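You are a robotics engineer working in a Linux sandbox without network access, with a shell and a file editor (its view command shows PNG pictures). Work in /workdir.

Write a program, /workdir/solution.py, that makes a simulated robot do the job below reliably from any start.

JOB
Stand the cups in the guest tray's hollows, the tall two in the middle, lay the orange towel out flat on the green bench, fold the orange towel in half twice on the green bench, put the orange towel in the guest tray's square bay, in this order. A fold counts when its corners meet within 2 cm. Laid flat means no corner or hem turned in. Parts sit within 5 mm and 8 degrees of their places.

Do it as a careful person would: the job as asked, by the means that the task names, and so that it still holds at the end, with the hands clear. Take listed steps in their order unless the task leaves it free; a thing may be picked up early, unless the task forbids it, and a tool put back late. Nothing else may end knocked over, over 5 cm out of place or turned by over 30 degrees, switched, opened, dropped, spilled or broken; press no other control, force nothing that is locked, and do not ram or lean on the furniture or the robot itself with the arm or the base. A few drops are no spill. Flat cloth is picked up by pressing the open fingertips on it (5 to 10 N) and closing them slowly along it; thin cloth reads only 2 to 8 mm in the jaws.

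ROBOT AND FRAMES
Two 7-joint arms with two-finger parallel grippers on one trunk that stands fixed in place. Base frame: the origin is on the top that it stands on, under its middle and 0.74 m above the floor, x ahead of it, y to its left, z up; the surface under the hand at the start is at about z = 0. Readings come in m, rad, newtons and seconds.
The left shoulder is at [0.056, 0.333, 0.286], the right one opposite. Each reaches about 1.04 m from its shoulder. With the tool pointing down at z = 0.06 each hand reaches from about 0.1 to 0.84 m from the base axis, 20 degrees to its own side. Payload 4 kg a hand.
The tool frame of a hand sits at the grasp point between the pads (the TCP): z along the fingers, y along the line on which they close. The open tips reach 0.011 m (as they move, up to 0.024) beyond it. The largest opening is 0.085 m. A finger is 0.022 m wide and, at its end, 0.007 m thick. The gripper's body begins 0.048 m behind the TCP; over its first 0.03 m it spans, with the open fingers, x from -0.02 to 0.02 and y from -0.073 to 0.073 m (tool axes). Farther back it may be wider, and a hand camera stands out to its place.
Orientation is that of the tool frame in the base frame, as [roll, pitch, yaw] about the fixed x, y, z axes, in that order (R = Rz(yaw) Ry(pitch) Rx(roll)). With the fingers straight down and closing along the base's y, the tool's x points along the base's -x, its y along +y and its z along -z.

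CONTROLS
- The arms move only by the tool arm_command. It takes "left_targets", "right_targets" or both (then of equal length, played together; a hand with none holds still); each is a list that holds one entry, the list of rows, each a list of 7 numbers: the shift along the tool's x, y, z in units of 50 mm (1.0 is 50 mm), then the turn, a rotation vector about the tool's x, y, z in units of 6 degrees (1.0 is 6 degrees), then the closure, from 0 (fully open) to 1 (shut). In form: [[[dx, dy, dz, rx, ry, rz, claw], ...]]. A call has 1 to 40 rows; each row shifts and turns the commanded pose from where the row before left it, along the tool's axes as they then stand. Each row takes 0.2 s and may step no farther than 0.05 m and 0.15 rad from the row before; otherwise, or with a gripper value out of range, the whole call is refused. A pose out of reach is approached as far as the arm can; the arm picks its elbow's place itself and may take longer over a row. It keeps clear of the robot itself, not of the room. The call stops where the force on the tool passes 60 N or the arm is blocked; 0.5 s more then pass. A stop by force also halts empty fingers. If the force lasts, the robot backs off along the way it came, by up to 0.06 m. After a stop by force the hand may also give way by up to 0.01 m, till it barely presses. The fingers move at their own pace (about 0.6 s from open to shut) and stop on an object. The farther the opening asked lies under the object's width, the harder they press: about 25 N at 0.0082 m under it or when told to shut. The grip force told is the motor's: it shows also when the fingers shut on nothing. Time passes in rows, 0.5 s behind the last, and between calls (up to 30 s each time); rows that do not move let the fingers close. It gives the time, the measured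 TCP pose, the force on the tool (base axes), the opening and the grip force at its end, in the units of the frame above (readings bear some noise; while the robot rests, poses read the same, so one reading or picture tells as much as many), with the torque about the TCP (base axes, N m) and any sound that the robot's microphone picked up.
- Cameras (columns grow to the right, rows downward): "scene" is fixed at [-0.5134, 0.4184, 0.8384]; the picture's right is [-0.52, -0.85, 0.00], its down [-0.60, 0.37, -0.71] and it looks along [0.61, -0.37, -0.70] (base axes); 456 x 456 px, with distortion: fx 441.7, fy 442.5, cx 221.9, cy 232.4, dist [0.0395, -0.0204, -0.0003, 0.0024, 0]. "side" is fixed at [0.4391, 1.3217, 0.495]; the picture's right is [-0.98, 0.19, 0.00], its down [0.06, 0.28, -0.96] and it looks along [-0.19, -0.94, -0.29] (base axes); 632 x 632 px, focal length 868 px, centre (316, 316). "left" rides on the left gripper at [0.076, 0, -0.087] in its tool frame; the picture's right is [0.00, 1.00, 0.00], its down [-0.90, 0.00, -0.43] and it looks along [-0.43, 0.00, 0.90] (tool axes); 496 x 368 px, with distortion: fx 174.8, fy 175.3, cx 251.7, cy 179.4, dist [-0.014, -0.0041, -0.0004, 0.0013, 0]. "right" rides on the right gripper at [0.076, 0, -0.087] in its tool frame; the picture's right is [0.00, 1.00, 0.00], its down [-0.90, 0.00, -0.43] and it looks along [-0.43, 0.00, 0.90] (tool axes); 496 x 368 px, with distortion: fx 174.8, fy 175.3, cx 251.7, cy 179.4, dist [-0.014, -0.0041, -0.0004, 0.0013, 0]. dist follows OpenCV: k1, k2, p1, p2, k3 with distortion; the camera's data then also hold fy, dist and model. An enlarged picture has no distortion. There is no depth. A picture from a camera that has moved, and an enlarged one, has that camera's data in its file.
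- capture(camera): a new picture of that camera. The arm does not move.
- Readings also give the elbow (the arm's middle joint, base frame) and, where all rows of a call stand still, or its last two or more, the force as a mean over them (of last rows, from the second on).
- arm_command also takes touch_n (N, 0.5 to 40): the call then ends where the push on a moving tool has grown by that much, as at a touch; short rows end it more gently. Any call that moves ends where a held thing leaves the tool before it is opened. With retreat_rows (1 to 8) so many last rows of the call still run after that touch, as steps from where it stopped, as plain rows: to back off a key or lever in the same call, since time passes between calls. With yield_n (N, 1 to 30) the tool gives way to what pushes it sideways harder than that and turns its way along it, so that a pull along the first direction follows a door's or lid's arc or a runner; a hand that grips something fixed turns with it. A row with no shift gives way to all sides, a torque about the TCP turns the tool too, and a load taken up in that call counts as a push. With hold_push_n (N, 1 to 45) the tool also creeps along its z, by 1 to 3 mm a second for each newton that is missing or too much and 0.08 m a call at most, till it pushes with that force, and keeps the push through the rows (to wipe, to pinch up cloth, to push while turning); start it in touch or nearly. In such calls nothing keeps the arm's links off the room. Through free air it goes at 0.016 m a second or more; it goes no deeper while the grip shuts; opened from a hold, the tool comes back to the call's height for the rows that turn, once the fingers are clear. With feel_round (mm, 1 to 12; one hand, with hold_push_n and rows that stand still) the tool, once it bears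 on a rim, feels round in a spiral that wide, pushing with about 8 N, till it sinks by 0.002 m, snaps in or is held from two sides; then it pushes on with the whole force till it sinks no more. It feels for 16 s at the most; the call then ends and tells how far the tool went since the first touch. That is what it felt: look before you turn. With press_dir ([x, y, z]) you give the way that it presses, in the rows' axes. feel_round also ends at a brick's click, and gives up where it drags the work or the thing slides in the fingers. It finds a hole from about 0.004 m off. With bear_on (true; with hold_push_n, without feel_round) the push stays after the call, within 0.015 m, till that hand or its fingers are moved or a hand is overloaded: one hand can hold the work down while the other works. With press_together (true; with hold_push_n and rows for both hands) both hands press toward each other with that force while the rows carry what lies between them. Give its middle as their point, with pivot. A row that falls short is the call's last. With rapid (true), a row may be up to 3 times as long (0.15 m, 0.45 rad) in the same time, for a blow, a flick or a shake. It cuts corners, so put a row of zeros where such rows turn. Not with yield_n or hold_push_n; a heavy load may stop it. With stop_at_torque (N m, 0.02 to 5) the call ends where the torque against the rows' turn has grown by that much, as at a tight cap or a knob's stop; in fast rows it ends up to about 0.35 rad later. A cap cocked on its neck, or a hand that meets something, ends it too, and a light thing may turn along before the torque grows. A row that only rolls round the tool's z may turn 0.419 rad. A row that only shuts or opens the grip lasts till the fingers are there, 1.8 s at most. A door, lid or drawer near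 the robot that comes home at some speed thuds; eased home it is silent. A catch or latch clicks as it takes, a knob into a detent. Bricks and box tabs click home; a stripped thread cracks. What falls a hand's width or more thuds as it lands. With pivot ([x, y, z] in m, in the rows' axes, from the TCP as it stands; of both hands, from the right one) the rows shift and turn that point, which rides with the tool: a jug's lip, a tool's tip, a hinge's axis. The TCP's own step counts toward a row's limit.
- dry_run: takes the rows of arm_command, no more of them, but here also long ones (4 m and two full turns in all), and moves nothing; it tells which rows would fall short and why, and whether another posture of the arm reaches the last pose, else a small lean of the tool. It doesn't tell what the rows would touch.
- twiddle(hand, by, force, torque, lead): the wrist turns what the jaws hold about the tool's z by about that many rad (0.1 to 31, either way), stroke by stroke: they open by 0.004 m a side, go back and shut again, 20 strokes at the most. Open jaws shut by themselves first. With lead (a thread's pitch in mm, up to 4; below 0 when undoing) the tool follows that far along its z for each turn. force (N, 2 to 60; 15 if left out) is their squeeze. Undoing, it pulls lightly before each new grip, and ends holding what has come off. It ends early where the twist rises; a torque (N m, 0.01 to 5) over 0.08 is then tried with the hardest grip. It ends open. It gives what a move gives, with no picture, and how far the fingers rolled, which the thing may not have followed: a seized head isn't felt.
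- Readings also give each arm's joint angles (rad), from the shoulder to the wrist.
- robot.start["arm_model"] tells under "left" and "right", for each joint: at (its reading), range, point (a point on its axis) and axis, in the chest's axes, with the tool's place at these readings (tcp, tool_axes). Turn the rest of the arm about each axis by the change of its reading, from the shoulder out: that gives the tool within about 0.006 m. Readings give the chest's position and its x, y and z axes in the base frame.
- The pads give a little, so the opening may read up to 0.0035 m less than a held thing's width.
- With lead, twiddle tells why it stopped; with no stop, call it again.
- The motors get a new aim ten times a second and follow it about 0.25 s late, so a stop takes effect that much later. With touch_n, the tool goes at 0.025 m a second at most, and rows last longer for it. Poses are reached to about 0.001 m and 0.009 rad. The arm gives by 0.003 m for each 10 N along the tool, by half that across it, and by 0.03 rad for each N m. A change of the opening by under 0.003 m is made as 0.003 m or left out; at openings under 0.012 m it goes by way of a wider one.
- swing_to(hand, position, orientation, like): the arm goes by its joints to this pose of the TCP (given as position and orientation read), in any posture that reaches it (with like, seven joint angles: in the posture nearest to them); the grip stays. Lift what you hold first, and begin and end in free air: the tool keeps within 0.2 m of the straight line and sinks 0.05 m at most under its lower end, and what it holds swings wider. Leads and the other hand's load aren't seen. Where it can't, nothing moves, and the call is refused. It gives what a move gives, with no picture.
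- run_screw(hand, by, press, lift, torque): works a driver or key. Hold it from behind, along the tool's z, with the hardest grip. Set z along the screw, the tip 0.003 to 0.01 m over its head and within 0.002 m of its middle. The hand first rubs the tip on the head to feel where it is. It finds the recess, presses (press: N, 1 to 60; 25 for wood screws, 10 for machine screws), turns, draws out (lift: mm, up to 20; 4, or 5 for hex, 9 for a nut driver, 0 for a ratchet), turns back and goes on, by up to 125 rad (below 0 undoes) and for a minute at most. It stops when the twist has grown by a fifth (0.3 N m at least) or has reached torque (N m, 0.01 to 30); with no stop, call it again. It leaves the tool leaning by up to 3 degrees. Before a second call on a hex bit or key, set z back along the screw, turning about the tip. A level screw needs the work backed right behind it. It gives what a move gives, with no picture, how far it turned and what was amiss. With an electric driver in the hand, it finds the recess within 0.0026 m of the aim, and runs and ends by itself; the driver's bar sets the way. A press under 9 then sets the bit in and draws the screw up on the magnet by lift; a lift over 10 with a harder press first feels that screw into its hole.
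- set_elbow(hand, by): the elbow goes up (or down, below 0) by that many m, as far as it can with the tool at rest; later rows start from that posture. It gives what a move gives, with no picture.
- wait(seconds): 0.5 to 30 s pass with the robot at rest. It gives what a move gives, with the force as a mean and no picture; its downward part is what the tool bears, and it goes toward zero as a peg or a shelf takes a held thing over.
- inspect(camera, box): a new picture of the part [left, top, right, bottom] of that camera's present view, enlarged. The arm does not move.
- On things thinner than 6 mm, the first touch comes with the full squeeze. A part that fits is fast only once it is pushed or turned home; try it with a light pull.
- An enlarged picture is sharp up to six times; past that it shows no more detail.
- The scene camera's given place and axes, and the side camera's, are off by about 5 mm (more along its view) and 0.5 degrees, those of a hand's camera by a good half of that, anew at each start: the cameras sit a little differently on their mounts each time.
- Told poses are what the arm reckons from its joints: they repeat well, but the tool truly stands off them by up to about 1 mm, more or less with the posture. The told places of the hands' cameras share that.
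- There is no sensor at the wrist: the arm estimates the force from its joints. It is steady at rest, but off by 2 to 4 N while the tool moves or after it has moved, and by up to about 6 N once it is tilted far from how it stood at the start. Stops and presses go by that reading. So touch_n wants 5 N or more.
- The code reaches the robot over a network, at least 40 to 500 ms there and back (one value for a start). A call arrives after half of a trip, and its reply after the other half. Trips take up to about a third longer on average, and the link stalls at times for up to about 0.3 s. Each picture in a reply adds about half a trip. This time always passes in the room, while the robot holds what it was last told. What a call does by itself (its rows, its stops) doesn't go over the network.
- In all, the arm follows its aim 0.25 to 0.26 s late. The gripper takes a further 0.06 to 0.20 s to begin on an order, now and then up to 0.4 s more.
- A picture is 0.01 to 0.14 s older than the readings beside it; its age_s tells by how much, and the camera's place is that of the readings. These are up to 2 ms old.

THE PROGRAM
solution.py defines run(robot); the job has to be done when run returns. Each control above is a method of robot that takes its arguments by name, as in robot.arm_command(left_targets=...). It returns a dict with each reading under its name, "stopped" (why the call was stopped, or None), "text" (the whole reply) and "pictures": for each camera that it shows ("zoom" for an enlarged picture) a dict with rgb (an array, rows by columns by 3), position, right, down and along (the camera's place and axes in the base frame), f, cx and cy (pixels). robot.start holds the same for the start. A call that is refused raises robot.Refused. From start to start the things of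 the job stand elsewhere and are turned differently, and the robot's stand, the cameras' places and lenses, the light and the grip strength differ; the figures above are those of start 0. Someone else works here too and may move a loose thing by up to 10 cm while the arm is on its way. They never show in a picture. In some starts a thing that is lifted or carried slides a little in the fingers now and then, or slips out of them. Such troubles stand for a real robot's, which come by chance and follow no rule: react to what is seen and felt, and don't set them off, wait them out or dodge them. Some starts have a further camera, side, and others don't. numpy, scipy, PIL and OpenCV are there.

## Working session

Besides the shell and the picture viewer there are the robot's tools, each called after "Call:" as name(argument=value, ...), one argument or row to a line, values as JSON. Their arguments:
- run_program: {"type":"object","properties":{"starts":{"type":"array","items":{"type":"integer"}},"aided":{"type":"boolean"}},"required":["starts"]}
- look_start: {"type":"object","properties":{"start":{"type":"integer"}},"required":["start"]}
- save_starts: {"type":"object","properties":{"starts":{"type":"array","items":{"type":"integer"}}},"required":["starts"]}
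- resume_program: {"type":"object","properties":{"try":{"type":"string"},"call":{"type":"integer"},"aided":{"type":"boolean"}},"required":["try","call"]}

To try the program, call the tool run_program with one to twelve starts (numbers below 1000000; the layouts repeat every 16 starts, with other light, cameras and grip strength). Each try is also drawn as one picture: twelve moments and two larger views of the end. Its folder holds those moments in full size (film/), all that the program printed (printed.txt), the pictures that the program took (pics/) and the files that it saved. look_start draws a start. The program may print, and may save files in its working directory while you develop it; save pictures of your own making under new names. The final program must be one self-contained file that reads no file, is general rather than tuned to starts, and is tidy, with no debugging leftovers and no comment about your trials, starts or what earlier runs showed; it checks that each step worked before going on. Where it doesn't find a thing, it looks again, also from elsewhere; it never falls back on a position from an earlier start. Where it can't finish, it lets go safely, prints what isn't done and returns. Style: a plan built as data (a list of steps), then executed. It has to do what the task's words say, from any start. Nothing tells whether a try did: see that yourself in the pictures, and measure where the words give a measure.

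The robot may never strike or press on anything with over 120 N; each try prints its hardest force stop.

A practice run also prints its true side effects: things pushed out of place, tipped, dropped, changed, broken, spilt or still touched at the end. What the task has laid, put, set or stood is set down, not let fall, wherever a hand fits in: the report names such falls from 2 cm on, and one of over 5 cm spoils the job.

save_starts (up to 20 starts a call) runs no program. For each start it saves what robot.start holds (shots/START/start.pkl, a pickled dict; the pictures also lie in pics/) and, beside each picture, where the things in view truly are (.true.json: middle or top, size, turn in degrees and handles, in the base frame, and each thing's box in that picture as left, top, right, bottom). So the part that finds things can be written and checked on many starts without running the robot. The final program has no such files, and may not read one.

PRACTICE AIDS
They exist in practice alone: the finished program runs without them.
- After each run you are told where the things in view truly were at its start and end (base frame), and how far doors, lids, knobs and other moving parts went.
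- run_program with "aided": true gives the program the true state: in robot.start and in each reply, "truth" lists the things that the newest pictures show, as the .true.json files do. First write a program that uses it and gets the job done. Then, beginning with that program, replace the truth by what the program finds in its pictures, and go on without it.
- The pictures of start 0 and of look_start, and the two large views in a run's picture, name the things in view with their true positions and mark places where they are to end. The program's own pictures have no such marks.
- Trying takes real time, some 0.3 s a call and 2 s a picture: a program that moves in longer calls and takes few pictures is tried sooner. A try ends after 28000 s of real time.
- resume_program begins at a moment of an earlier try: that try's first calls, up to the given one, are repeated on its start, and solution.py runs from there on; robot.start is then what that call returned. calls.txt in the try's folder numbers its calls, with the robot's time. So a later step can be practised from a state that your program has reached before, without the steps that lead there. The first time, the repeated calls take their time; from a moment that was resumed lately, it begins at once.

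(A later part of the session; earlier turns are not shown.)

```bash
cd /workdir && cat src/50_fold.py && cat src/60_plan.py && cat dev/x9.py
```

```text
# ---------------------------------------------------------------- folding the towel

AHEAD, LEFT = np.eye(2)
CLEAR = 0.014                        # how far outside a hem the finger that sweeps it up comes down
ARC = 0.057                          # how high a hem rises over the ends of its way
FOLDING = ((0.2, 0.132), (0.17, 0.116), (0.12, 0.102), (0.06, 0.054), (0.02, 0.02), (0.0, 0.012))  # run to go, height


def from_side(quad, way):
    """The quad's corners, starting with those of the side that faces this way."""
    return np.roll(quad, -np.argmax((quad + np.roll(quad, -1, 0)) @ way), 0)


@dataclass
class Sweep:
    """A grip on the border of a stack of layers. One finger pins the stack, `bite` inside its border; the other comes
    down outside it, lower by `step`, and sweeps the border up against the first."""
    border: np.ndarray
    inward: np.ndarray
    bite: float
    step: float

    @property
    def pin(self):
        return self.border + self.bite * self.inward

    @property
    def start(self):
        return self.pose(bearing(self.inward) + np.pi / 2, self.bite + CLEAR, 0.0)

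    def pose(self, heading, opening, z):
        """The hand with its pinning finger at height z."""
        roll = self.step / (max(opening, 0.016) + 0.007)
        return Pose(self.pin - self.inward * opening / 2, z - roll * opening / 2, heading, opening,
                    roll=roll * (leftward(toward(heading)) @ self.inward))

    def take(self, rig, start, thickness, depth):
        """Do it with the left hand from this start, and tell whether the jaws hold cloth."""
        low = press_on(rig, {"left": start}, thickness - self.step / 2, depth)["left"]
        note('TOUCH', low.z + depth + self.step / 2, start.roll, rig.read_pose("left").roll, rig.force("left"))  # DEV
        z = low.z + abs(start.roll) * start.opening / 2
        closing = [self.pose(start.heading, opening, z).but(lean=start.lean)
                   for opening in np.linspace(start.opening, 0, round(start.opening / 0.004) + 1)]
        rig.go("left", *closing, closing[-1], closing[-1].shifted(up=depth), closing[-1].shifted(up=depth + 0.004))
        note('HELD', [rig.width("left")]); gaps(rig, 'pinched'); side_snap(rig, 'pinched')  # DEV
        if not holds(rig, "left"):
            smooth_out(rig, {"left": start.opening}, {"left": self.inward})
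        return rig.pose["left"].opening == 0


def let_fall(rig, hands, way, wipe, opening=0.03):
    """Open the jaws, and wipe what they held over toward `way` with the finger that is behind it."""
    apart = {h: rig.pose[h].shifted(way * 0.003).but(opening=opening) for h in hands}
    rig.move({h: [rig.pose[h].blend(p, 0.5), p, p, p.shifted(way * wipe, 0.004), p.shifted(way * wipe).but(z=0.06),
                  p.shifted(way * wipe).but(z=0.11)] for h, p in apart.items()}, step=0.015)


def fold_once(job):
    """Both hands lift the middle line till the halves hang side by side, and lay them down together."""
    rig, way = job.rig, AHEAD * (job.laid.onward if job.laid else -1)
    a, b, c, d = from_side(job.towel.quad, -LEFT)
    ends = {"right": (a + b) / 2, "left": (c + d) / 2}
    line = unit(ends["left"] - ends["right"])
    crease, ways = job.work + 0.065 * way, {}
    for h in HANDS:
        grip = Pose(ends[h] - SIDE[h] * 0.02 * line, 0.0, bearing(line), 0.036)
        last = Pose(crease + SIDE[h] * (dist(*ends.values()) / 2 - 0.02) * LEFT, 0.0, np.pi / 2, 0.0)
        laying = [last.shifted(-way * run).but(z=z) for run, z in FOLDING]
        ways[h] = [grip, grip.but(opening=0.0).blend(laying[0], 0.3).but(z=0.08)] + laying + [laying[-1].shifted(0.04 * way)]
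    ways = rig.fit_all(ways)
    if len(pinch(rig, together(ways, 0), both_fingers(HANDS))) < 2:
        return smooth_out(rig, {h: 0.04 for h in HANDS}, both_fingers(HANDS))
    job.folds, job.laid, job.towel_left = 1, Laid(crease, way[0], False), (job.work, 0.18)
    rig.move({h: poses[1:3] for h, poses in ways.items()}, step=0.025)
    rig.move({h: poses[3:-1] for h, poses in ways.items()}, step=0.02)
    let_fall(rig, ways, way, 0.035)


def tilted(pose, way, tilt):
    """This pose with the wrist tilted over toward `way`, which lies across its heading."""
    return pose.but(roll=-tilt * (leftward(toward(pose.heading)) @ way))


def laying_off(shut, way, run):
    """From this tilted pose: the upper finger opens, and the lower one draws out toward `way` from under the cloth."""
    opening, tilt = 0.045, abs(shut.roll)
    apart = shut.shifted(-way * opening / 2 * np.cos(tilt), opening / 2 * np.sin(tilt)).but(opening=opening)
    out = apart.shifted(way * run)
    return [shut.blend(apart, f) for f in (0.25, 0.5, 0.75, 1, 1)] + [out, out.shifted(up=0.03), out.shifted(up=0.08).but(roll=0.0)]


def fold_again(job):
    """The left hand turns the strip's far end over onto the end that is near the tray, like a page."""
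    rig, bite, tilt = job.rig, (0.042, 0.036)[KK % 2], 0.8
    note('VAR', bite)  # DEV
    a, b, c, d = from_side(job.towel.quad, -LEFT)
    outward, aside = leftward(unit(c - d)), -job.laid.onward * 0.014
    sweep = Sweep((a + b) / 2 + aside * unit(b - a), leftward(unit(b - a)), bite, LAYER)
    start = Pose(sweep.pin, 0.02, sweep.start.heading, 0.0)
    end = tilted(Pose((c + d) / 2 + aside * unit(c - d) - outward * (bite + 0.002), 0.012,
                      start.heading + wrap(bearing(outward) - bearing(sweep.inward)), 0.0), outward, tilt)
    arc = [start.blend(end, (1 - np.cos(t)) / 2).shifted(up=ARC * np.sin(t)) for t in np.linspace(0, np.pi, 17)]
    off = laying_off(end, outward, bite + 0.008)
    way = rig.fit_all({"left": [sweep.start] + arc + off})["left"]
    if not sweep.take(rig, way[0], 1.3 * LAYER, 0.0045):
        return
    job.folds, job.open_corner = 2, d if job.laid.onward > 0 else c
    job.towel_left = (a + b + 3 * c + 3 * d) / 8, 0.14
    rig.go("left", *way[1:8], step=0.02); gaps(rig, 'up')  # DEV
    way = way[:1] + way[8:]  # DEV
    rig.go("left", *way[1:-len(off)], step=0.02)
    gaps(rig, 'laid')  # DEV
    rig.go("left", *way[-len(off):-3], step=0.01); gaps(rig, 'open'); side_snap(rig, 'open')  # DEV
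    rig.go("left", *way[-3:], step=0.01)


def carry_to_bay(job):
    """Take the packet by its hems and draw it over the tray's rim into the bay."""
    rig, bite = job.rig, 0.042
    shift, kind = (0.0, 0.018)[KK // 2 % 2], KK % 3
    note('VAR', shift, kind)  # DEV
    way = max(TRAY_SIDES @ job.tray.axes, key=lambda side: side @ LEFT)
    a, b, c, d = from_side(job.towel.quad, way)
    aside = job.laid.onward * shift
    sweep = Sweep((a + b) / 2 + aside * unit(b - a), leftward(unit(b - a)), bite, 1.8 * LAYER)
    lifted = Pose(sweep.pin + 0.015 * way, 0.025, sweep.start.heading, 0.0)
    end = Pose(job.tray.bay + way * (dist(a + b, c + d) / 4 - bite + 0.004) + aside * leftward(way), BAY_FLOOR + 0.011,
               lifted.heading + wrap(bearing(-way) - bearing(sweep.inward)), 0.0)
    rim = (end.xy - job.tray.centre) @ way + TRAY_HALF[1]
    if kind == 0:
        off = laying_off(tilted(end, way, 0.7), way, bite + 0.004)
        end = tilted(end, way, 0.7)
    else:
        end = end.but(z=BAY_FLOOR + (0.001, 0.011)[kind - 1])
        apart = end.shifted(way * 0.028).but(opening=0.056)
        off = [end.blend(apart, f) for f in np.linspace(0, 1, 9)] + [apart, apart.shifted(up=0.01), apart.shifted(up=0.03), apart.shifted(up=0.08)]
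    poses = rig.fit_all({"left": [sweep.start, lifted] + [end.shifted(-way * run).but(z=z, roll=end.roll * f) for run, z, f in (
        (rim + 0.04, 0.042, 0), (rim - 0.03, 0.042, 0.5), (0.04, 0.032, 1), (0.004, 0.02, 1))] + [end] + off})["left"]
    if not sweep.take(rig, poses[0], 2.4 * LAYER, 0.0045):
        return
    job.towel_left = job.tray.bay, 0.14
    rig.go("left", *poses[1:4], step=0.015); gaps(rig, 'lifted'); side_snap(rig, 'lifted')  # DEV
    rig.go("left", *poses[4:-len(off)], step=0.015, pressing=True)
    gaps(rig, 'laid')  # DEV
    rig.go("left", *poses[-len(off):-3], step=0.01, pressing=True); gaps(rig, 'open'); side_snap(rig, 'open')  # DEV
    rig.go("left", *poses[-3:], step=0.01)


def corner_view(job, corner, z):
    """An enlarged picture of this corner of the folded towel, from aslant and outside."""
    rig, outward = job.rig, unit(corner - job.towel.centre)
    pose = Pose(corner + 0.06 * outward, 0.06, bearing(-outward))
    fits = [fit for fit in rig.fits("left", [pose]) if toward(fit[1][0].heading) @ outward < 0]
    if not fits:
        raise Trouble("the camera does not get to the towel's corner")
    rig.approach({"left": min(fits, key=lambda fit: fit[0])[1][0]})
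    return rig.close_up(square(corner - 0.02 * outward, 0.05, z))


def has_size(towel, length, width, over):
    """Whether the outline is a rectangle of this size, none of whose sides is more than `over` too long."""
    excess = np.sort(np.linalg.norm(towel.quad - np.roll(towel.quad, 1, 0), axis=1)) - [width, width, length, length]
    return excess.min() > -0.016 and excess.max() < over


def folded_once(job):
    return job.folds == 1 and has_size(job.towel, TOWEL_SIDE, TOWEL_SIDE / 2, 0.03)


def folded_twice(job):
    return job.folds == 2 and has_size(job.towel, TOWEL_SIDE / 2, TOWEL_SIDE / 2, 0.03)


def lies_in_bay(job):
    return folded_twice(job) and job.tray.in_bay(job.towel.line, 0.0).all()

# ---------------------------------------------------------------- the plan

class Job:
    """The robot, and what it knows of the things."""

    def __init__(self, robot):
        self.rig = Rig(robot)
        self.tray = None
        self.seated, self.loose = [], []
        self.towel = None            # its outline at the last look
        self.towel_left = None       # middle and half size of the square that it was left in
        self.folds = 0
        self.laid = None
        self.open_corner = None      # where the corners of the folded towel meet
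        self.missed = []             # places where a pinch caught nothing
        self.regrips = 0             # grips on a hem that were given up since the last good one
        self.passes = self.idle = 0
        self.most_seen = 0.0

    @property
    def work(self):
        """The place on the bench, beside the tray, where the towel is laid out."""
        return np.array([min(0.43, self.tray.centre[0] + 0.04), min(0.0, self.tray.centre[1] - 0.31)])

    def allows(self, grip):
        return not self.tray.covers(grip.xy, 0.03) and all(dist(grip.xy, place) > 0.009 for place in self.missed)


@dataclass(frozen=True)
class Step:
    name: str
    look: Callable                   # takes in the things
    done: Callable                   # whether they are as the step is to leave them
    act: Callable                    # makes one attempt
    tries: int
    ready: Callable = None           # whether an attempt can start from them; if not, the towel is laid flat anew


LAY_FLAT = Step("lay the towel flat", look_at_towel, lies_flat, flatten, 14)
PLAN = [
    Step("stand the cups in the tray", look_at_cups, lambda job: len(job.seated) == len(HOLLOWS), seat_a_cup, 12),
    LAY_FLAT,
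    Step("fold the towel in half", look_at_towel, folded_once, fold_once, 3, lambda job: job.folds == 0 and lies_flat(job)),
    Step("fold it in half again", look_at_towel, folded_twice, fold_again, 4, folded_once),
    Step("put it in the tray's bay", look_at_towel, lies_in_bay, carry_to_bay, 4, folded_twice),
]
RESTARTS = 0


def recover(rig):
    """After a move that went wrong: open the hands, raise them and bring the arms to their usual posture."""
    for h in HANDS:
        try:
            apart = rig.pose[h].but(opening=min(rig.width(h) + 0.016, MAX_OPENING))
            if apart.z < HOVER - 0.005:
                rig.go(h, apart, apart, apart, apart.drawn_back(HOVER))
            rig.unwind(h)
        except Trouble as trouble:
            print(f"clearing the {h} hand: {trouble}")


def carry_out(job, step, seen):
    """Look and act till the step is done; tells whether it is. `seen` says that the last look still holds."""
    for tries_left in range(step.tries, -1, -1):
        try:
            if not seen:
                step.look(job)
            seen = False
            if step.done(job):
                return True
            if not tries_left or step.ready and not step.ready(job):
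                return False
            step.act(job)
        except Trouble as trouble:
            print(f"{step.name}: {trouble}")
            note('TROUBLE', step.name, trouble)  # DEV
            recover(job.rig)
    return False


def run(robot):
    job = Job(robot)
    recover(job.rig)
    index, restarts, last = 0, RESTARTS, None
    while index < len(PLAN):
        step = PLAN[index]
        if carry_out(job, step, seen=last is not None and last.look is step.look):
            note('DONE', step.name)  # DEV
            index, last = index + 1, step
        elif step.ready and restarts:
            index, restarts, last = PLAN.index(LAY_FLAT), restarts - 1, None
        else:
            break
    recover(job.rig)
    print("not done: " + "; ".join(step.name for step in PLAN[index:]) if index < len(PLAN) else "done")

def cview(job,tag,z):
    c=from_side(job.towel.quad,LEFT)[:2]; c=c[np.argmin(c[:,0]*job.laid.onward)]
    try: P=corner_view(job,c,z)
    except Trouble as e: return note('TROUBLE',e)
    COUNT[0]+=1; d=dict(P.data); d['truth']=true_towel(job.rig); d['quad']=job.towel.quad; d['line']=job.towel.line; d['corner']=c; d['z']=z; d['used']=(P.position,P.axes)
    pickle.dump(d,open(f'c{COUNT[0]:02d}_{tag}.pkl','wb')); cv2.imwrite(f'p{COUNT[0]:02d}_s-{tag}.png',np.asarray(P.data['rgb'])[...,::-1])
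def flat_job(robot):
    job=quick_job(robot); job.towel_left=(job.work,0.2); look_at_towel(job); return job
def to_fold1(robot,tries=7):
    job=quick_job(robot); recover(job.rig)
    if carry_out(job,replace(PLAN[1],tries=tries),False) or job.towel.area>0.07:
        fold_once(job); look_at_towel(job)
        if job.folds==1: return job
def rest(job):
    fold_again(job); look_at_towel(job); cview(job,'fold2',0.004)
    carry_to_bay(job); look_at_towel(job); cview(job,'bay',0.01); things(job.rig,'end')
```

View /workdir/tmp/m.png

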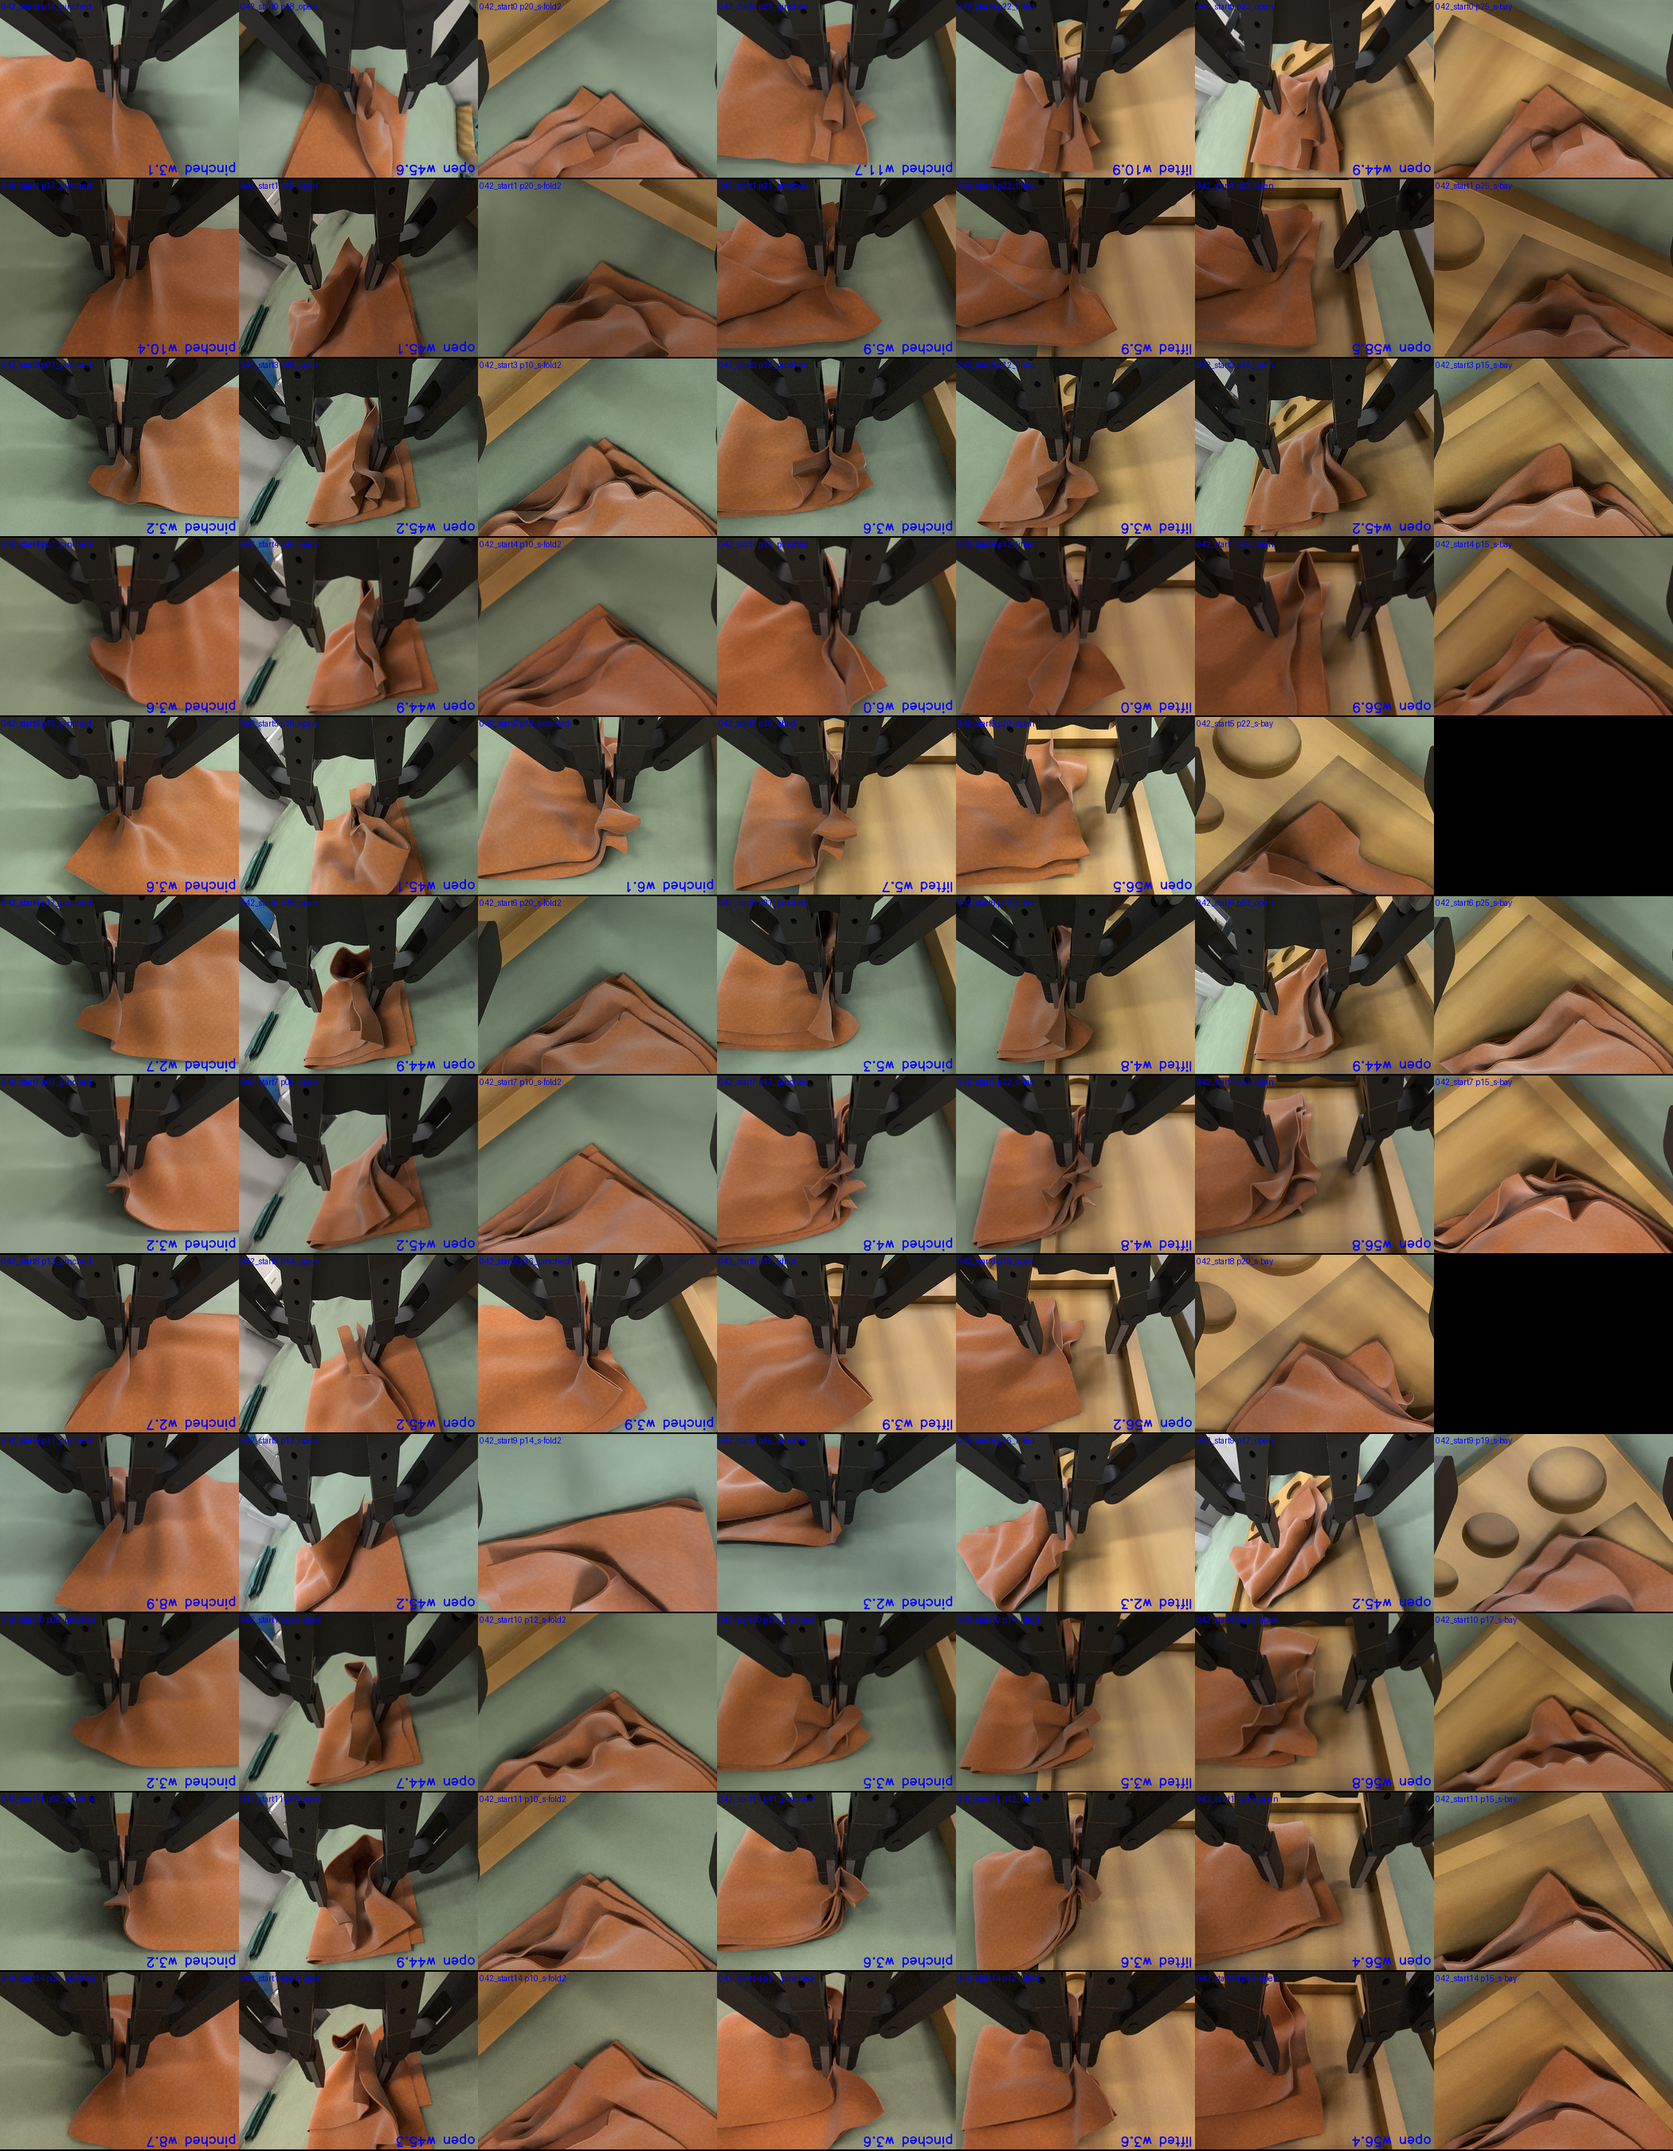

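```bash
cd /workdir && cat src/10_core.py src/40_cloth.py
```

```text
"""Sets out a guest tray: cups into its hollows, the towel laid flat, folded twice and put in its bay."""
from dataclasses import dataclass, replace
from functools import cached_property, lru_cache
from itertools import permutations, product
from typing import Callable

import cv2
import numpy as np
from scipy import ndimage
from scipy.optimize import least_squares
from scipy.spatial.transform import Rotation

HANDS = ("left", "right")
SIDE = {"left": 1.0, "right": -1.0}
OTHER = {"left": "right", "right": "left"}

# The robot (m, rad).
MAX_OPENING = 0.085
UPPER_ARM, FOREARM, WRIST_TO_TCP = 0.42, 0.314, 0.31
WRIST_RANGE = (0.272, 0.715)         # distance from shoulder to wrist at which an arm moves freely
TURN_RANGE = (0.15, 6.1)             # heading from the arm's own bearing, toward its own side
LEAST_BEND = 0.15                    # of the wrist; straighter, it may flip over
ELBOW_SWING = 0.45                   # twist of the forearm from which on the elbow counts as swung out
ABOVE = 0.11                         # height of the fingertips that clears all that stands on the bench
LEAST_GAP = 0.008                    # between the two arms
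FAR_LIMIT = 0.64                     # beyond this x the hands keep as little of themselves as they can
LEANS = np.radians([0, 3, -3, 6, -6, 9, -9, 12, -12, 15, -15, 18, -18])
FINGERS_DOWN = np.diag([-1.0, 1.0, -1.0])
FINGER = np.array([(0.006, 0.003, back, 0.005) for back in (0.005, 0.015, 0.025, 0.035)]  # from the tip: x, out, back, radius
                  + [(0.005, 0.013, 0.044, 0.01), (0.005, 0.025, 0.052, 0.01), (0.013, 0.01, 0.057, 0.008)])
CAMERA_PLACE = np.array([0.076, 0.0, -0.087])
CAMERA_AXES = np.array([[0.0, 1.0, 0.0], [-0.9026, 0.0, -0.4305], [-0.4305, 0.0, 0.9026]]).T


class Trouble(Exception):
    """A move or a step that did not work out."""


def unit(v):
    return np.asarray(v, float) / np.linalg.norm(v)


def dist(a, b):
    return float(np.linalg.norm(np.asarray(a) - np.asarray(b)))


def bearing(v):
    return float(np.arctan2(v[1], v[0]))


def toward(angle):
    return np.array([np.cos(angle), np.sin(angle)])


def leftward(v):
    return np.array([-v[1], v[0]])


def wrap(angle, period=2 * np.pi):
    return (angle + period / 2) % period - period / 2


def at_height(xy, z):
    xy = np.asarray(xy, float)
    return np.concatenate([xy, np.full(xy.shape[:-1] + (1,), z)], axis=-1)


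def tip_reach(opening):
    """How far the fingertips stand beyond the TCP at this opening."""
    return 0.0238 - 0.0128 * (opening / MAX_OPENING) ** 3


def elbow_offset(wrist):
    """Where the raised elbow is, for a wrist at this offset from the shoulder."""
    reach = np.linalg.norm(wrist)
    along = (UPPER_ARM ** 2 - FOREARM ** 2 + reach ** 2) / (2 * reach)
    return along * wrist / reach + np.sqrt(max(UPPER_ARM ** 2 - along ** 2, 0)) * unit([0, 0, 1] - wrist * wrist[2] / reach ** 2)


# ---------------------------------------------------------------- moving

@dataclass(frozen=True, eq=False)
class Pose:
    """A hand with its fingers down, by the place of its fingertips. The camera looks at them toward `heading` and
    the jaws close across it; `lean` carries the wrist toward the heading and `roll` to the right of it."""
    xy: np.ndarray
    z: float
    heading: float = 0.0
    opening: float = MAX_OPENING
    lean: float = 0.0
    roll: float = 0.0

    @cached_property
    def axes(self):
        heading, lean, roll = (cv2.Rodrigues(turn)[0] for turn in np.diag(np.float64([self.roll, self.lean, self.heading]))[::-1])
        return heading @ lean @ roll @ FINGERS_DOWN

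    @cached_property
    def position(self):
        """Where the TCP is."""
        return at_height(self.xy, self.z) - tip_reach(self.opening) * self.axes[:, 2]

    def but(self, **changes):
        return replace(self, **changes)

    def shifted(self, by=(0.0, 0.0), up=0.0):
        return replace(self, xy=self.xy + np.asarray(by), z=self.z + up)

    def drawn_back(self, z):
        """This pose, drawn back along the fingers till their tips are at height z."""
        return self.shifted(self.axes[:2, 2] * (z - self.z) / self.axes[2, 2], z - self.z)

    def turned(self, halves):
        """The same grip, with the hand turned by so many half turns."""
        sign = -1 if halves % 2 else 1
        return replace(self, heading=self.heading + halves * np.pi, lean=sign * self.lean, roll=sign * self.roll)

    @cached_property
    def balls(self):
        """Balls (x, y, z, radius) that fill the hand behind its fingers, the camera and the wrist."""
        knuckle = 0.026 + 0.28 * self.opening
        balls = np.array([[0, knuckle, -0.065, 0.025], [0, -knuckle, -0.065, 0.025], [*CAMERA_PLACE, 0.03],
                          [0.05, 0.02, -0.145, 0.03], [0.05, -0.02, -0.145, 0.03], [-0.038, 0, -0.115, 0.022],
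                          [0, 0, -0.11, 0.045],
                          [0, 0, -0.17, 0.048], [0, 0, -0.24, 0.052], [0, 0, -WRIST_TO_TCP, 0.06]])
        balls[:, :3] = self.position + balls[:, :3] @ self.axes.T
        return balls

    @cached_property
    def finger_balls(self):
        """Balls that fill the fingers."""
        balls = np.vstack([(FINGER + [0, self.opening / 2, 0, 0]) * [i, j, -1, 1] for i, j in product((1, -1), repeat=2)])
        balls[:, :3] = at_height(self.xy, self.z) + balls[:, :3] @ self.axes.T
        return balls

    def blend(self, other, f):
        return Pose(**{name: (1 - f) * getattr(self, name) + f * getattr(other, name) for name in self.__dataclass_fields__})


class Rig:
    """The robot's arms, and the left hand's camera."""

    def __init__(self, robot):
        self.robot = robot
        self.state = dict(robot.start)
        chest = np.array(self.state["chest position"])
        self.shoulder = {h: np.array([0.06, 0.33 * SIDE[h], 0.0]) + chest for h in HANDS}
        self.lens = robot.start["pictures"].get("left")
        self.mount = np.zeros(6)
        self.aim, self.pose = {}, {}
        for h in HANDS:
            self._take_reading(h, min(self.width(h), MAX_OPENING))

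    def measured(self, hand):
        return (np.array(self.state[hand + "_position"], float),
                Rotation.from_euler("xyz", self.state[hand + "_orientation"]).as_matrix())

    def width(self, hand):
        return self.state[hand + "_width"]

    def force(self, hand):
        return np.array(self.state[hand + "_force"], float)

    def read_pose(self, hand):
        return self._pose_at(hand, self.pose[hand].opening)

    def _pose_at(self, hand, opening):
        position, axes = self.measured(hand)
        heading, lean, roll = Rotation.from_matrix(axes @ FINGERS_DOWN).as_euler("ZYX")
        tips = position + tip_reach(opening) * axes[:, 2]
        wound = bearing(position - self.shoulder[hand]) + SIDE[hand] * (np.pi - self.state[hand + "_joint angles"][6])
        return Pose(tips[:2], tips[2], wound + wrap(heading - wound), opening, lean, roll)

    def _take_reading(self, hand, opening):
        self.aim[hand], self.pose[hand] = self.measured(hand), self._pose_at(hand, opening)

    def wrist_offset(self, hand, pose):
        return pose.position - WRIST_TO_TCP * pose.axes[:, 2] - self.shoulder[hand]

    def wrist_turn(self, hand, pose):
        return SIDE[hand] * (pose.heading - bearing(self.wrist_offset(hand, pose)))

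    def wrist_bend(self, hand, pose):
        """How far the fingers point inward from the line of the forearm."""
        out = self.wrist_offset(hand, pose)
        forearm, level = out - elbow_offset(out), unit([out[0], out[1], 0])
        return np.arctan2(forearm @ level, -forearm[2]) - np.arctan2(pose.axes[:, 2] @ level, -pose.axes[2, 2])

    def reaches(self, hand, pose):
        return (WRIST_RANGE[0] - 1e-6 <= np.linalg.norm(self.wrist_offset(hand, pose)) <= WRIST_RANGE[1] + 1e-6
                and TURN_RANGE[0] <= self.wrist_turn(hand, pose) <= TURN_RANGE[1] and self.wrist_bend(hand, pose) > LEAST_BEND)

    def leaned(self, hand, pose):
        """This pose with the least lean at which the arm reaches it, or None."""
        tries = (pose.but(lean=pose.lean + lean) for lean in LEANS)
        return next((p for p in tries if self.reaches(hand, p)), None)

    def eased(self, hand, poses):
        return [self.leaned(hand, p) or p for p in poses]

    @lru_cache(maxsize=2000)
    def arm_balls(self, hand, pose):
        """Balls that fill the hand and the forearm."""
        out = self.wrist_offset(hand, pose)
        forearm = self.shoulder[hand] + np.linspace(out, elbow_offset(out), 7)[1:]
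        return np.vstack([pose.balls, at_height(forearm, 0.052)])

    def gap(self, left, right):
        """The room between the two arms in these poses."""
        a, b = self.arm_balls("left", left), self.arm_balls("right", right)
        return (np.linalg.norm(a[:, None, :3] - b[:, :3], axis=-1) - a[:, 3:] - b[:, 3]).min()

    def keep_apart(self, ways):
        """Whether the arms stay clear of each other as they come to their ways and go along them together."""
        left, right = (ways[h][0].but(z=ABOVE) for h in HANDS)
        coming = self.way_over("right", self.parked("right", right.heading), right)
        return all(self.gap(*pair) > LEAST_GAP for pair in (*zip(ways["left"], ways["right"]), *product([left], coming)))

    def fits(self, hand, way):
        """Each way to turn these poses by half turns and lean them so that the arm reaches them all, with its cost."""
        for halves in range(-3, 4):
            poses = [p.turned(halves) for p in way]
            if all(-0.5 < self.wrist_turn(hand, p) < 7 for p in poses):
                poses = [self.leaned(hand, p) for p in poses]
                if all(poses):
                    far_side = max((p.balls[:, 0] + p.balls[:, 3]).max() for p in poses) - FAR_LIMIT
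                    yield (max(abs(p.lean) for p in poses) + 20 * max(far_side, 0)
                           + 0.02 * abs(poses[0].heading - self.pose[hand].heading)), poses

    def fit(self, hand, way):
        """The easiest of these, or None."""
        return min(self.fits(hand, way), key=lambda fit: fit[0], default=(None, None))[1]

    def easiest_pair(self, choices, join=lambda ways: ways):
        """Of each hand's (cost, poses), the cheapest two that keep the arms apart, or None.
        `join` adapts the two ways to each other."""
        pairs = []
        for (cost, left), (other_cost, right) in product(choices["left"], choices["right"]):
            gap = self.gap(left[0], right[0])
            if gap > LEAST_GAP:
                pairs.append((cost + other_cost + max(0.025 - gap, 0), {"left": left, "right": right}))
        joined = (join(ways) for _, ways in sorted(pairs, key=lambda pair: pair[0])[:200])
        return next((ways for ways in joined if self.keep_apart(ways)), None)

    def fit_all(self, ways):
        """These ways of one or both hands, fitted to the arms."""
        if len(ways) == 2:
            fitted = self.easiest_pair({h: list(self.fits(h, way)) for h, way in ways.items()})
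        else:
            fitted = {h: self.fit(h, way) for h, way in ways.items()}
        if not (fitted and all(fitted.values())):
            raise Trouble("the hands do not get there")
        return fitted

    def _poses(self, ways, step):
        poses = {h: [self.pose[h]] for h in ways}
        for goals in zip(*ways.values()):
            legs = [(poses[h][-1], goal) for h, goal in zip(ways, goals)]
            count = max(max(dist(a.position, b.position) / step,
                            dist((a.heading, a.lean, a.roll), (b.heading, b.lean, b.roll)) / 0.125) for a, b in legs)
            count = max(1, int(np.ceil(count - 1e-6)))
            for h, (a, b) in zip(ways, legs):
                poses[h] += [a.blend(b, (i + 1) / count) for i in range(count)]
        return {h: p[1:] for h, p in poses.items()}

    def _rows(self, hand, poses):
        position, axes = self.aim[hand]
        rows = []
        for pose in poses:
            shift = axes.T @ (pose.position - position) / 0.05
            turn = Rotation.from_matrix(axes.T @ pose.axes).as_rotvec() / np.radians(6)
            claw = np.clip(1 - pose.opening / MAX_OPENING, 0, 1)
            rows.append([float(v) for v in (*shift, *turn, claw)])
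            position, axes = pose.position, pose.axes
        return [rows]

    def call(self, control, **arguments):
        try:
            reply = getattr(self.robot, control)(**arguments)
        except self.robot.Refused as refusal:
            raise Trouble(f"{control} was refused ({refusal})")
        self.state.update(reply)
        note_reply(self, control, reply)  # DEV
        return reply

    def move(self, ways, step=0.04, pressing=False, **options):
        """Take each hand through its list of poses, together. Returns True where a touch or a lost
        load ended the move early; raises Trouble where an arm was blocked or fell short."""
        poses = self._poses(ways, step)
        for first in range(0, len(next(iter(poses.values()))), 40):
            part = {h: p[first:first + 40] for h, p in poses.items()}
            reply = self.call("arm_command", **{h + "_targets": self._rows(h, p) for h, p in part.items()}, **options)
            astray = max(dist(self.measured(h)[0], p[-1].position) for h, p in part.items()) > 0.012
            for h, p in part.items():
                if reply["stopped"] or astray:
                    self._take_reading(h, p[-1].opening)
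                else:
                    self._arrive(h, p[-1], 0.0 if pressing else 0.5)
            if reply["stopped"] and "blocked" not in reply["stopped"]:
                return True
            if reply["stopped"] or astray:
                raise Trouble("an arm did not get to its pose")
        return False

    def _arrive(self, hand, goal, share):
        """Keep track of the pose that the robot aims at, which the next rows start from."""
        position, axes = self.measured(hand)
        lag = Rotation.from_matrix(goal.axes.T @ axes).as_rotvec()
        self.aim[hand] = (goal.position + share * (position - goal.position),
                          goal.axes @ Rotation.from_rotvec(share * lag).as_matrix())
        self.pose[hand] = goal

    def go(self, hand, *poses, **options):
        return self.move({hand: list(poses)}, **options)

    def within_reach(self, hand, pose):
        """This pose, shifted toward the shoulder or away from it as far as the arm needs."""
        out = self.wrist_offset(hand, pose)
        limits = np.sqrt(np.maximum(np.square(WRIST_RANGE) - out[2] ** 2, 0))
        return pose.shifted(unit(out[:2]) * np.clip(np.hypot(*out[:2]), *limits) - out[:2])

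    def upright(self, hand, pose):
        """This pose without its lean, under the same place of the wrist."""
        return pose.but(xy=(self.shoulder[hand] + self.wrist_offset(hand, pose))[:2], lean=0.0, roll=0.0)

    def round_shoulder(self, hand, start, end, f, wider=0.0):
        """The pose at share f of the way from start to end, with the wrist on a curve round the shoulder."""
        a, b = (self.wrist_offset(hand, p)[:2] for p in (start, end))
        out = (1 - f) * np.hypot(*a) + f * np.hypot(*b) + wider * np.sin(np.pi * f)
        pose = start.blend(end, f)
        wrist = out * toward((1 - f) * bearing(a) + f * bearing(b))
        return self.within_reach(hand, pose.shifted(wrist - self.wrist_offset(hand, pose)[:2]))

    def way_over(self, hand, start, goal):
        """The way from one pose to another, upright and over everything on the bench."""
        ends = [p.but(z=max(p.z, ABOVE)) for p in (start, goal)]
        way = [self.round_shoulder(hand, *ends, f) for f in np.linspace(0, 1, 6)]
        if abs(goal.heading - start.heading) > 1:
            way[1:-1] = [self.within_reach(hand, self.upright(hand, p)) for p in way[1:-1]]
        return way + [goal]

    def travel(self, goals):
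        self.move({h: self.way_over(h, self.pose[h], goal) for h, goal in goals.items()}, step=0.042)
        for h in goals:
            self.raise_elbow(h)

    def raise_elbow(self, hand):
        """Bring the elbow back over the arm if it has swung out."""
        if abs(self.state[hand + "_joint angles"][4]) > ELBOW_SWING:
            self.call("set_elbow", hand=hand, by=0.3)
            self._take_reading(hand, self.pose[hand].opening)

    def parked(self, hand, heading):
        return Pose(np.array([0.38, 0.48 * SIDE[hand]]), 0.22, SIDE[hand] * np.clip(SIDE[hand] * heading, 0.7, 6.3))

    def park(self, hand):
        goal = self.parked(hand, self.pose[hand].heading)
        if dist(self.pose[hand].position, goal.position) > 0.01:
            self.travel({hand: goal})

    def approach(self, goals):
        """Travel so that the hands do their turning while they are well apart."""
        self.park("right")
        if "right" not in goals:
            return self.travel(goals)
        left = goals.get("left", self.parked("left", self.pose["left"].heading))
        self.travel({"left": left, "right": self.parked("right", goals["right"].heading)})
        self.travel({"right": goals["right"]})

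    def unwind(self, hand):
        """Bring the arm to the posture that all moves reckon with: shoulder forward, elbow up."""
        angles = self.state[hand + "_joint angles"]
        if angles[1] < -0.3 or angles[5] < 0 or max(abs(angles[2]), abs(angles[4])) > 2.2:
            angle = np.clip(bearing(self.wrist_offset(hand, self.pose[hand])), -0.6, 0.6)
            ready = Pose(self.shoulder[hand][:2] + 0.38 * toward(angle), 0.3, angle + SIDE[hand] * 1.0)
            self.call("swing_to", hand=hand, position=ready.position.tolist(), like=[-angle, 0.4, 0, 1.5, 0, 1.3, np.pi - 1.0],
                      orientation=Rotation.from_matrix(ready.axes).as_euler("xyz").tolist())
            self._take_reading(hand, self.pose[hand].opening)

    def look_from(self, xy, z, turn=None):
        """Hold the left hand open over this place, or as near as it gets. `turn` is its heading from the arm's bearing."""
        if turn is None:
            turn = np.clip(self.wrist_turn("left", self.pose["left"]), 0.3, 5.9)
        self.park("right")
        self.unwind("left")
        self.travel({"left": self.within_reach("left", Pose(np.asarray(xy), z, bearing(xy - self.shoulder["left"][:2]) + turn))})

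    def picture(self):
        return Picture(self.call("capture", camera="left")["pictures"]["left"], self.mount)

    def close_up(self, points):
        """An enlarged picture that holds these points."""
        self.lens = self.lens or self.picture().data
        position, axes = self.measured("left")
        seen = (points - position - axes @ CAMERA_PLACE) @ axes @ CAMERA_AXES
        pixels = [self.lens["cx"], self.lens["cy"]] + self.lens["f"] * seen[:, :2] / np.maximum(seen[:, 2:], 0.02)
        size = np.array(self.lens["rgb"].shape[1::-1])
        low = np.clip(pixels.min(0), 0, size - 40)
        high = np.clip(pixels.max(0), low + 40, size)
        return Picture(self.call("inspect", camera="left", box=[int(v) for v in (*low, *high)])["pictures"]["zoom"], self.mount)


# ---------------------------------------------------------------- pictures

class Picture:
    """A picture with its camera. `mount` corrects the camera's told place (m) and axes (rad)."""

    def __init__(self, data, mount=None):
        self.data = data
        self.rgb = np.asarray(data["rgb"], np.float32)
        self.axes = np.stack([data["right"], data["down"], data["along"]], axis=1).astype(float)
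        self.position = np.array(data["position"], float)
        if mount is not None:
            self.position = self.position + self.axes @ mount[:3]
            self.axes = self.axes @ Rotation.from_rotvec(mount[3:]).as_matrix()
        self.focal = np.array([data["f"], data.get("fy", data["f"])])
        self.centre = np.array([data["cx"], data["cy"]])

    def project(self, points):
        seen = (points - self.position) @ self.axes
        depth = np.maximum(seen[..., 2], 1e-3)
        x, y = np.clip(seen[..., 0] / depth, -2, 2), np.clip(seen[..., 1] / depth, -2, 2)
        if self.data.get("dist") is not None:
            k1, k2, p1, p2, k3 = self.data["dist"]
            r2 = x * x + y * y
            k = 1 + r2 * (k1 + r2 * (k2 + r2 * k3))
            x, y = (x * k + 2 * p1 * x * y + p2 * (r2 + 2 * x * x), y * k + p1 * (r2 + 2 * y * y) + 2 * p2 * x * y)
        return self.centre + self.focal * np.stack([x, y], axis=-1)

    def on_plane(self, pixels, z):
        """Where pixels of an enlarged picture lie at height z."""
        rays = at_height((pixels - self.centre) / self.focal, 1.0) @ self.axes.T
        return (self.position + rays * ((z - self.position[2]) / rays[..., 2])[..., None])[..., :2]

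    def sample(self, points):
        """The colours at a grid of points, and which of these are in the picture."""
        pixels = self.project(points).astype(np.float32)
        inside = np.all((pixels >= 1) & (pixels <= np.array(self.rgb.shape[1::-1]) - 2), axis=-1)
        colours = cv2.remap(self.rgb, pixels[..., 0], pixels[..., 1], cv2.INTER_LINEAR, borderMode=cv2.BORDER_REPLICATE)
        return colours, inside


def redness(rgb):
    return np.log((rgb[..., 0] + 3) / (rgb[..., 1] + 3))


def yellowness(rgb):
    return np.log((rgb[..., 1] + 3) / (rgb[..., 2] + 3))


class TopView:
    """A picture laid out on the plane at height z: rows run along x, columns along y."""

    def __init__(self, picture, centre, half, z, cell=0.001):
        self.picture, self.cell = picture, cell
        self.origin = np.asarray(centre, float) - half
        counts = np.round(2 * np.broadcast_to(half, 2) / cell).astype(int) + 1
        self.grid = self.origin + cell * np.stack(np.indices(counts), axis=-1)
        self.rgb, self.seen = picture.sample(at_height(self.grid, z))
        smooth = cv2.GaussianBlur(self.rgb, (0, 0), 0.8)
        red, yellow = redness(smooth), yellowness(smooth)
        green = self.seen & (red < 0.08) & (red > -0.25) & (yellow - red > 0.13)
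        self.bench = np.median(smooth[green], axis=0) if green.sum() > 200 else np.array([130.0, 140.0, 118.0])
        self.red = red - redness(self.bench)
        self.yellow = yellow - yellowness(self.bench)

    def place(self, cells):
        return self.origin + self.cell * np.asarray(cells, float)

    def value(self, field, xy):
        cells = (np.asarray(xy) - self.origin) / self.cell
        return ndimage.map_coordinates(np.asarray(field, np.float32), np.moveaxis(cells, -1, 0), order=1)


def square(centre, half, z):
    return at_height(centre + half * np.array([[1, 1], [1, -1], [-1, -1], [-1, 1]]), z)


def disc(radius):
    return cv2.getStructuringElement(cv2.MORPH_ELLIPSE, (2 * radius + 1, 2 * radius + 1))


def opened(mask, radius):
    return cv2.morphologyEx(mask.astype(np.uint8), cv2.MORPH_OPEN, disc(radius)) > 0


# ---------------------------------------------------------------- handling cloth

LAYER = 0.0012                       # thickness of one layer of the towel
PRESS = 0.003                        # how far under the touch the fingertips aim, for about 6 N
CLOSING = 0.007                      # how far the jaws close in one row of a pinch


def together(ways, index):
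    return {h: way[index] for h, way in ways.items()}


def press_on(rig, poses, height, depth=PRESS):
    """Bring the fingertips down on cloth that they touch at about this height; gives the poses that press on it."""
    rig.approach({h: p.but(z=ABOVE) for h, p in poses.items()})
    rig.move({h: [p.but(z=height + above) for above in (0.018, 0.006, -0.0027)] for h, p in poses.items()}, pressing=True)
    return {h: p.but(z=rig.read_pose(h).z - depth) for h, p in poses.items()}


def pinch(rig, grips, stays):
    """Press the open fingertips on the cloth and close them along it; gives the hands that then hold it.
    `stays` points to the finger that stays in place, or is zero where both move."""
    rows = round(max(p.opening for p in grips.values()) / CLOSING)
    ways = {}
    for h, start in press_on(rig, grips, LAYER).items():
        shut = start.shifted(stays[h] * start.opening / 2).but(opening=0.0)
        ways[h] = [start.blend(shut, f) for f in np.linspace(0, 1, rows + 1)] + [shut.shifted(up=up) for up in (PRESS, 0.005, 0.01, 0.025)]
    rig.move(ways)
    note('HELD', [rig.width(h) for h in grips]); show(rig, 'pinched')  # DEV
    return [h for h in grips if holds(rig, h)]


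def holds(rig, hand):
    return rig.width(hand) > 0.4 * LAYER


def smooth_out(rig, openings, stays, layers=1):
    """Let go with the fingertips pressed on the cloth, which draws the pinched ridge flat."""
    rows = max(4, round(max(openings.values()) / 0.009))
    ways = {}
    for h, opening in openings.items():
        shut = rig.pose[h].but(z=layers * LAYER - 0.0012, roll=0.0)
        apart = shut.shifted(-stays[h] * opening / 2).but(opening=opening)
        ways[h] = rig.eased(h, [shut.blend(apart, f) for f in np.linspace(0, 1, rows + 1)]
                            + [apart.shifted(up=up) for up in (0.002, 0.02, 0.08)])
    rig.move(ways)
    show(rig, 'released')  # DEV


def inner_fingers(grips):
    """For each hand, the way to its finger that is nearer to the other hand."""
    middle = np.mean([p.xy for p in grips.values()], axis=0)
    across = {h: leftward(toward(p.heading)) for h, p in grips.items()}
    return {h: across[h] * np.sign(across[h] @ (middle - p.xy)) for h, p in grips.items()}


def both_fingers(grips):
    return {h: np.zeros(2) for h in grips}
```

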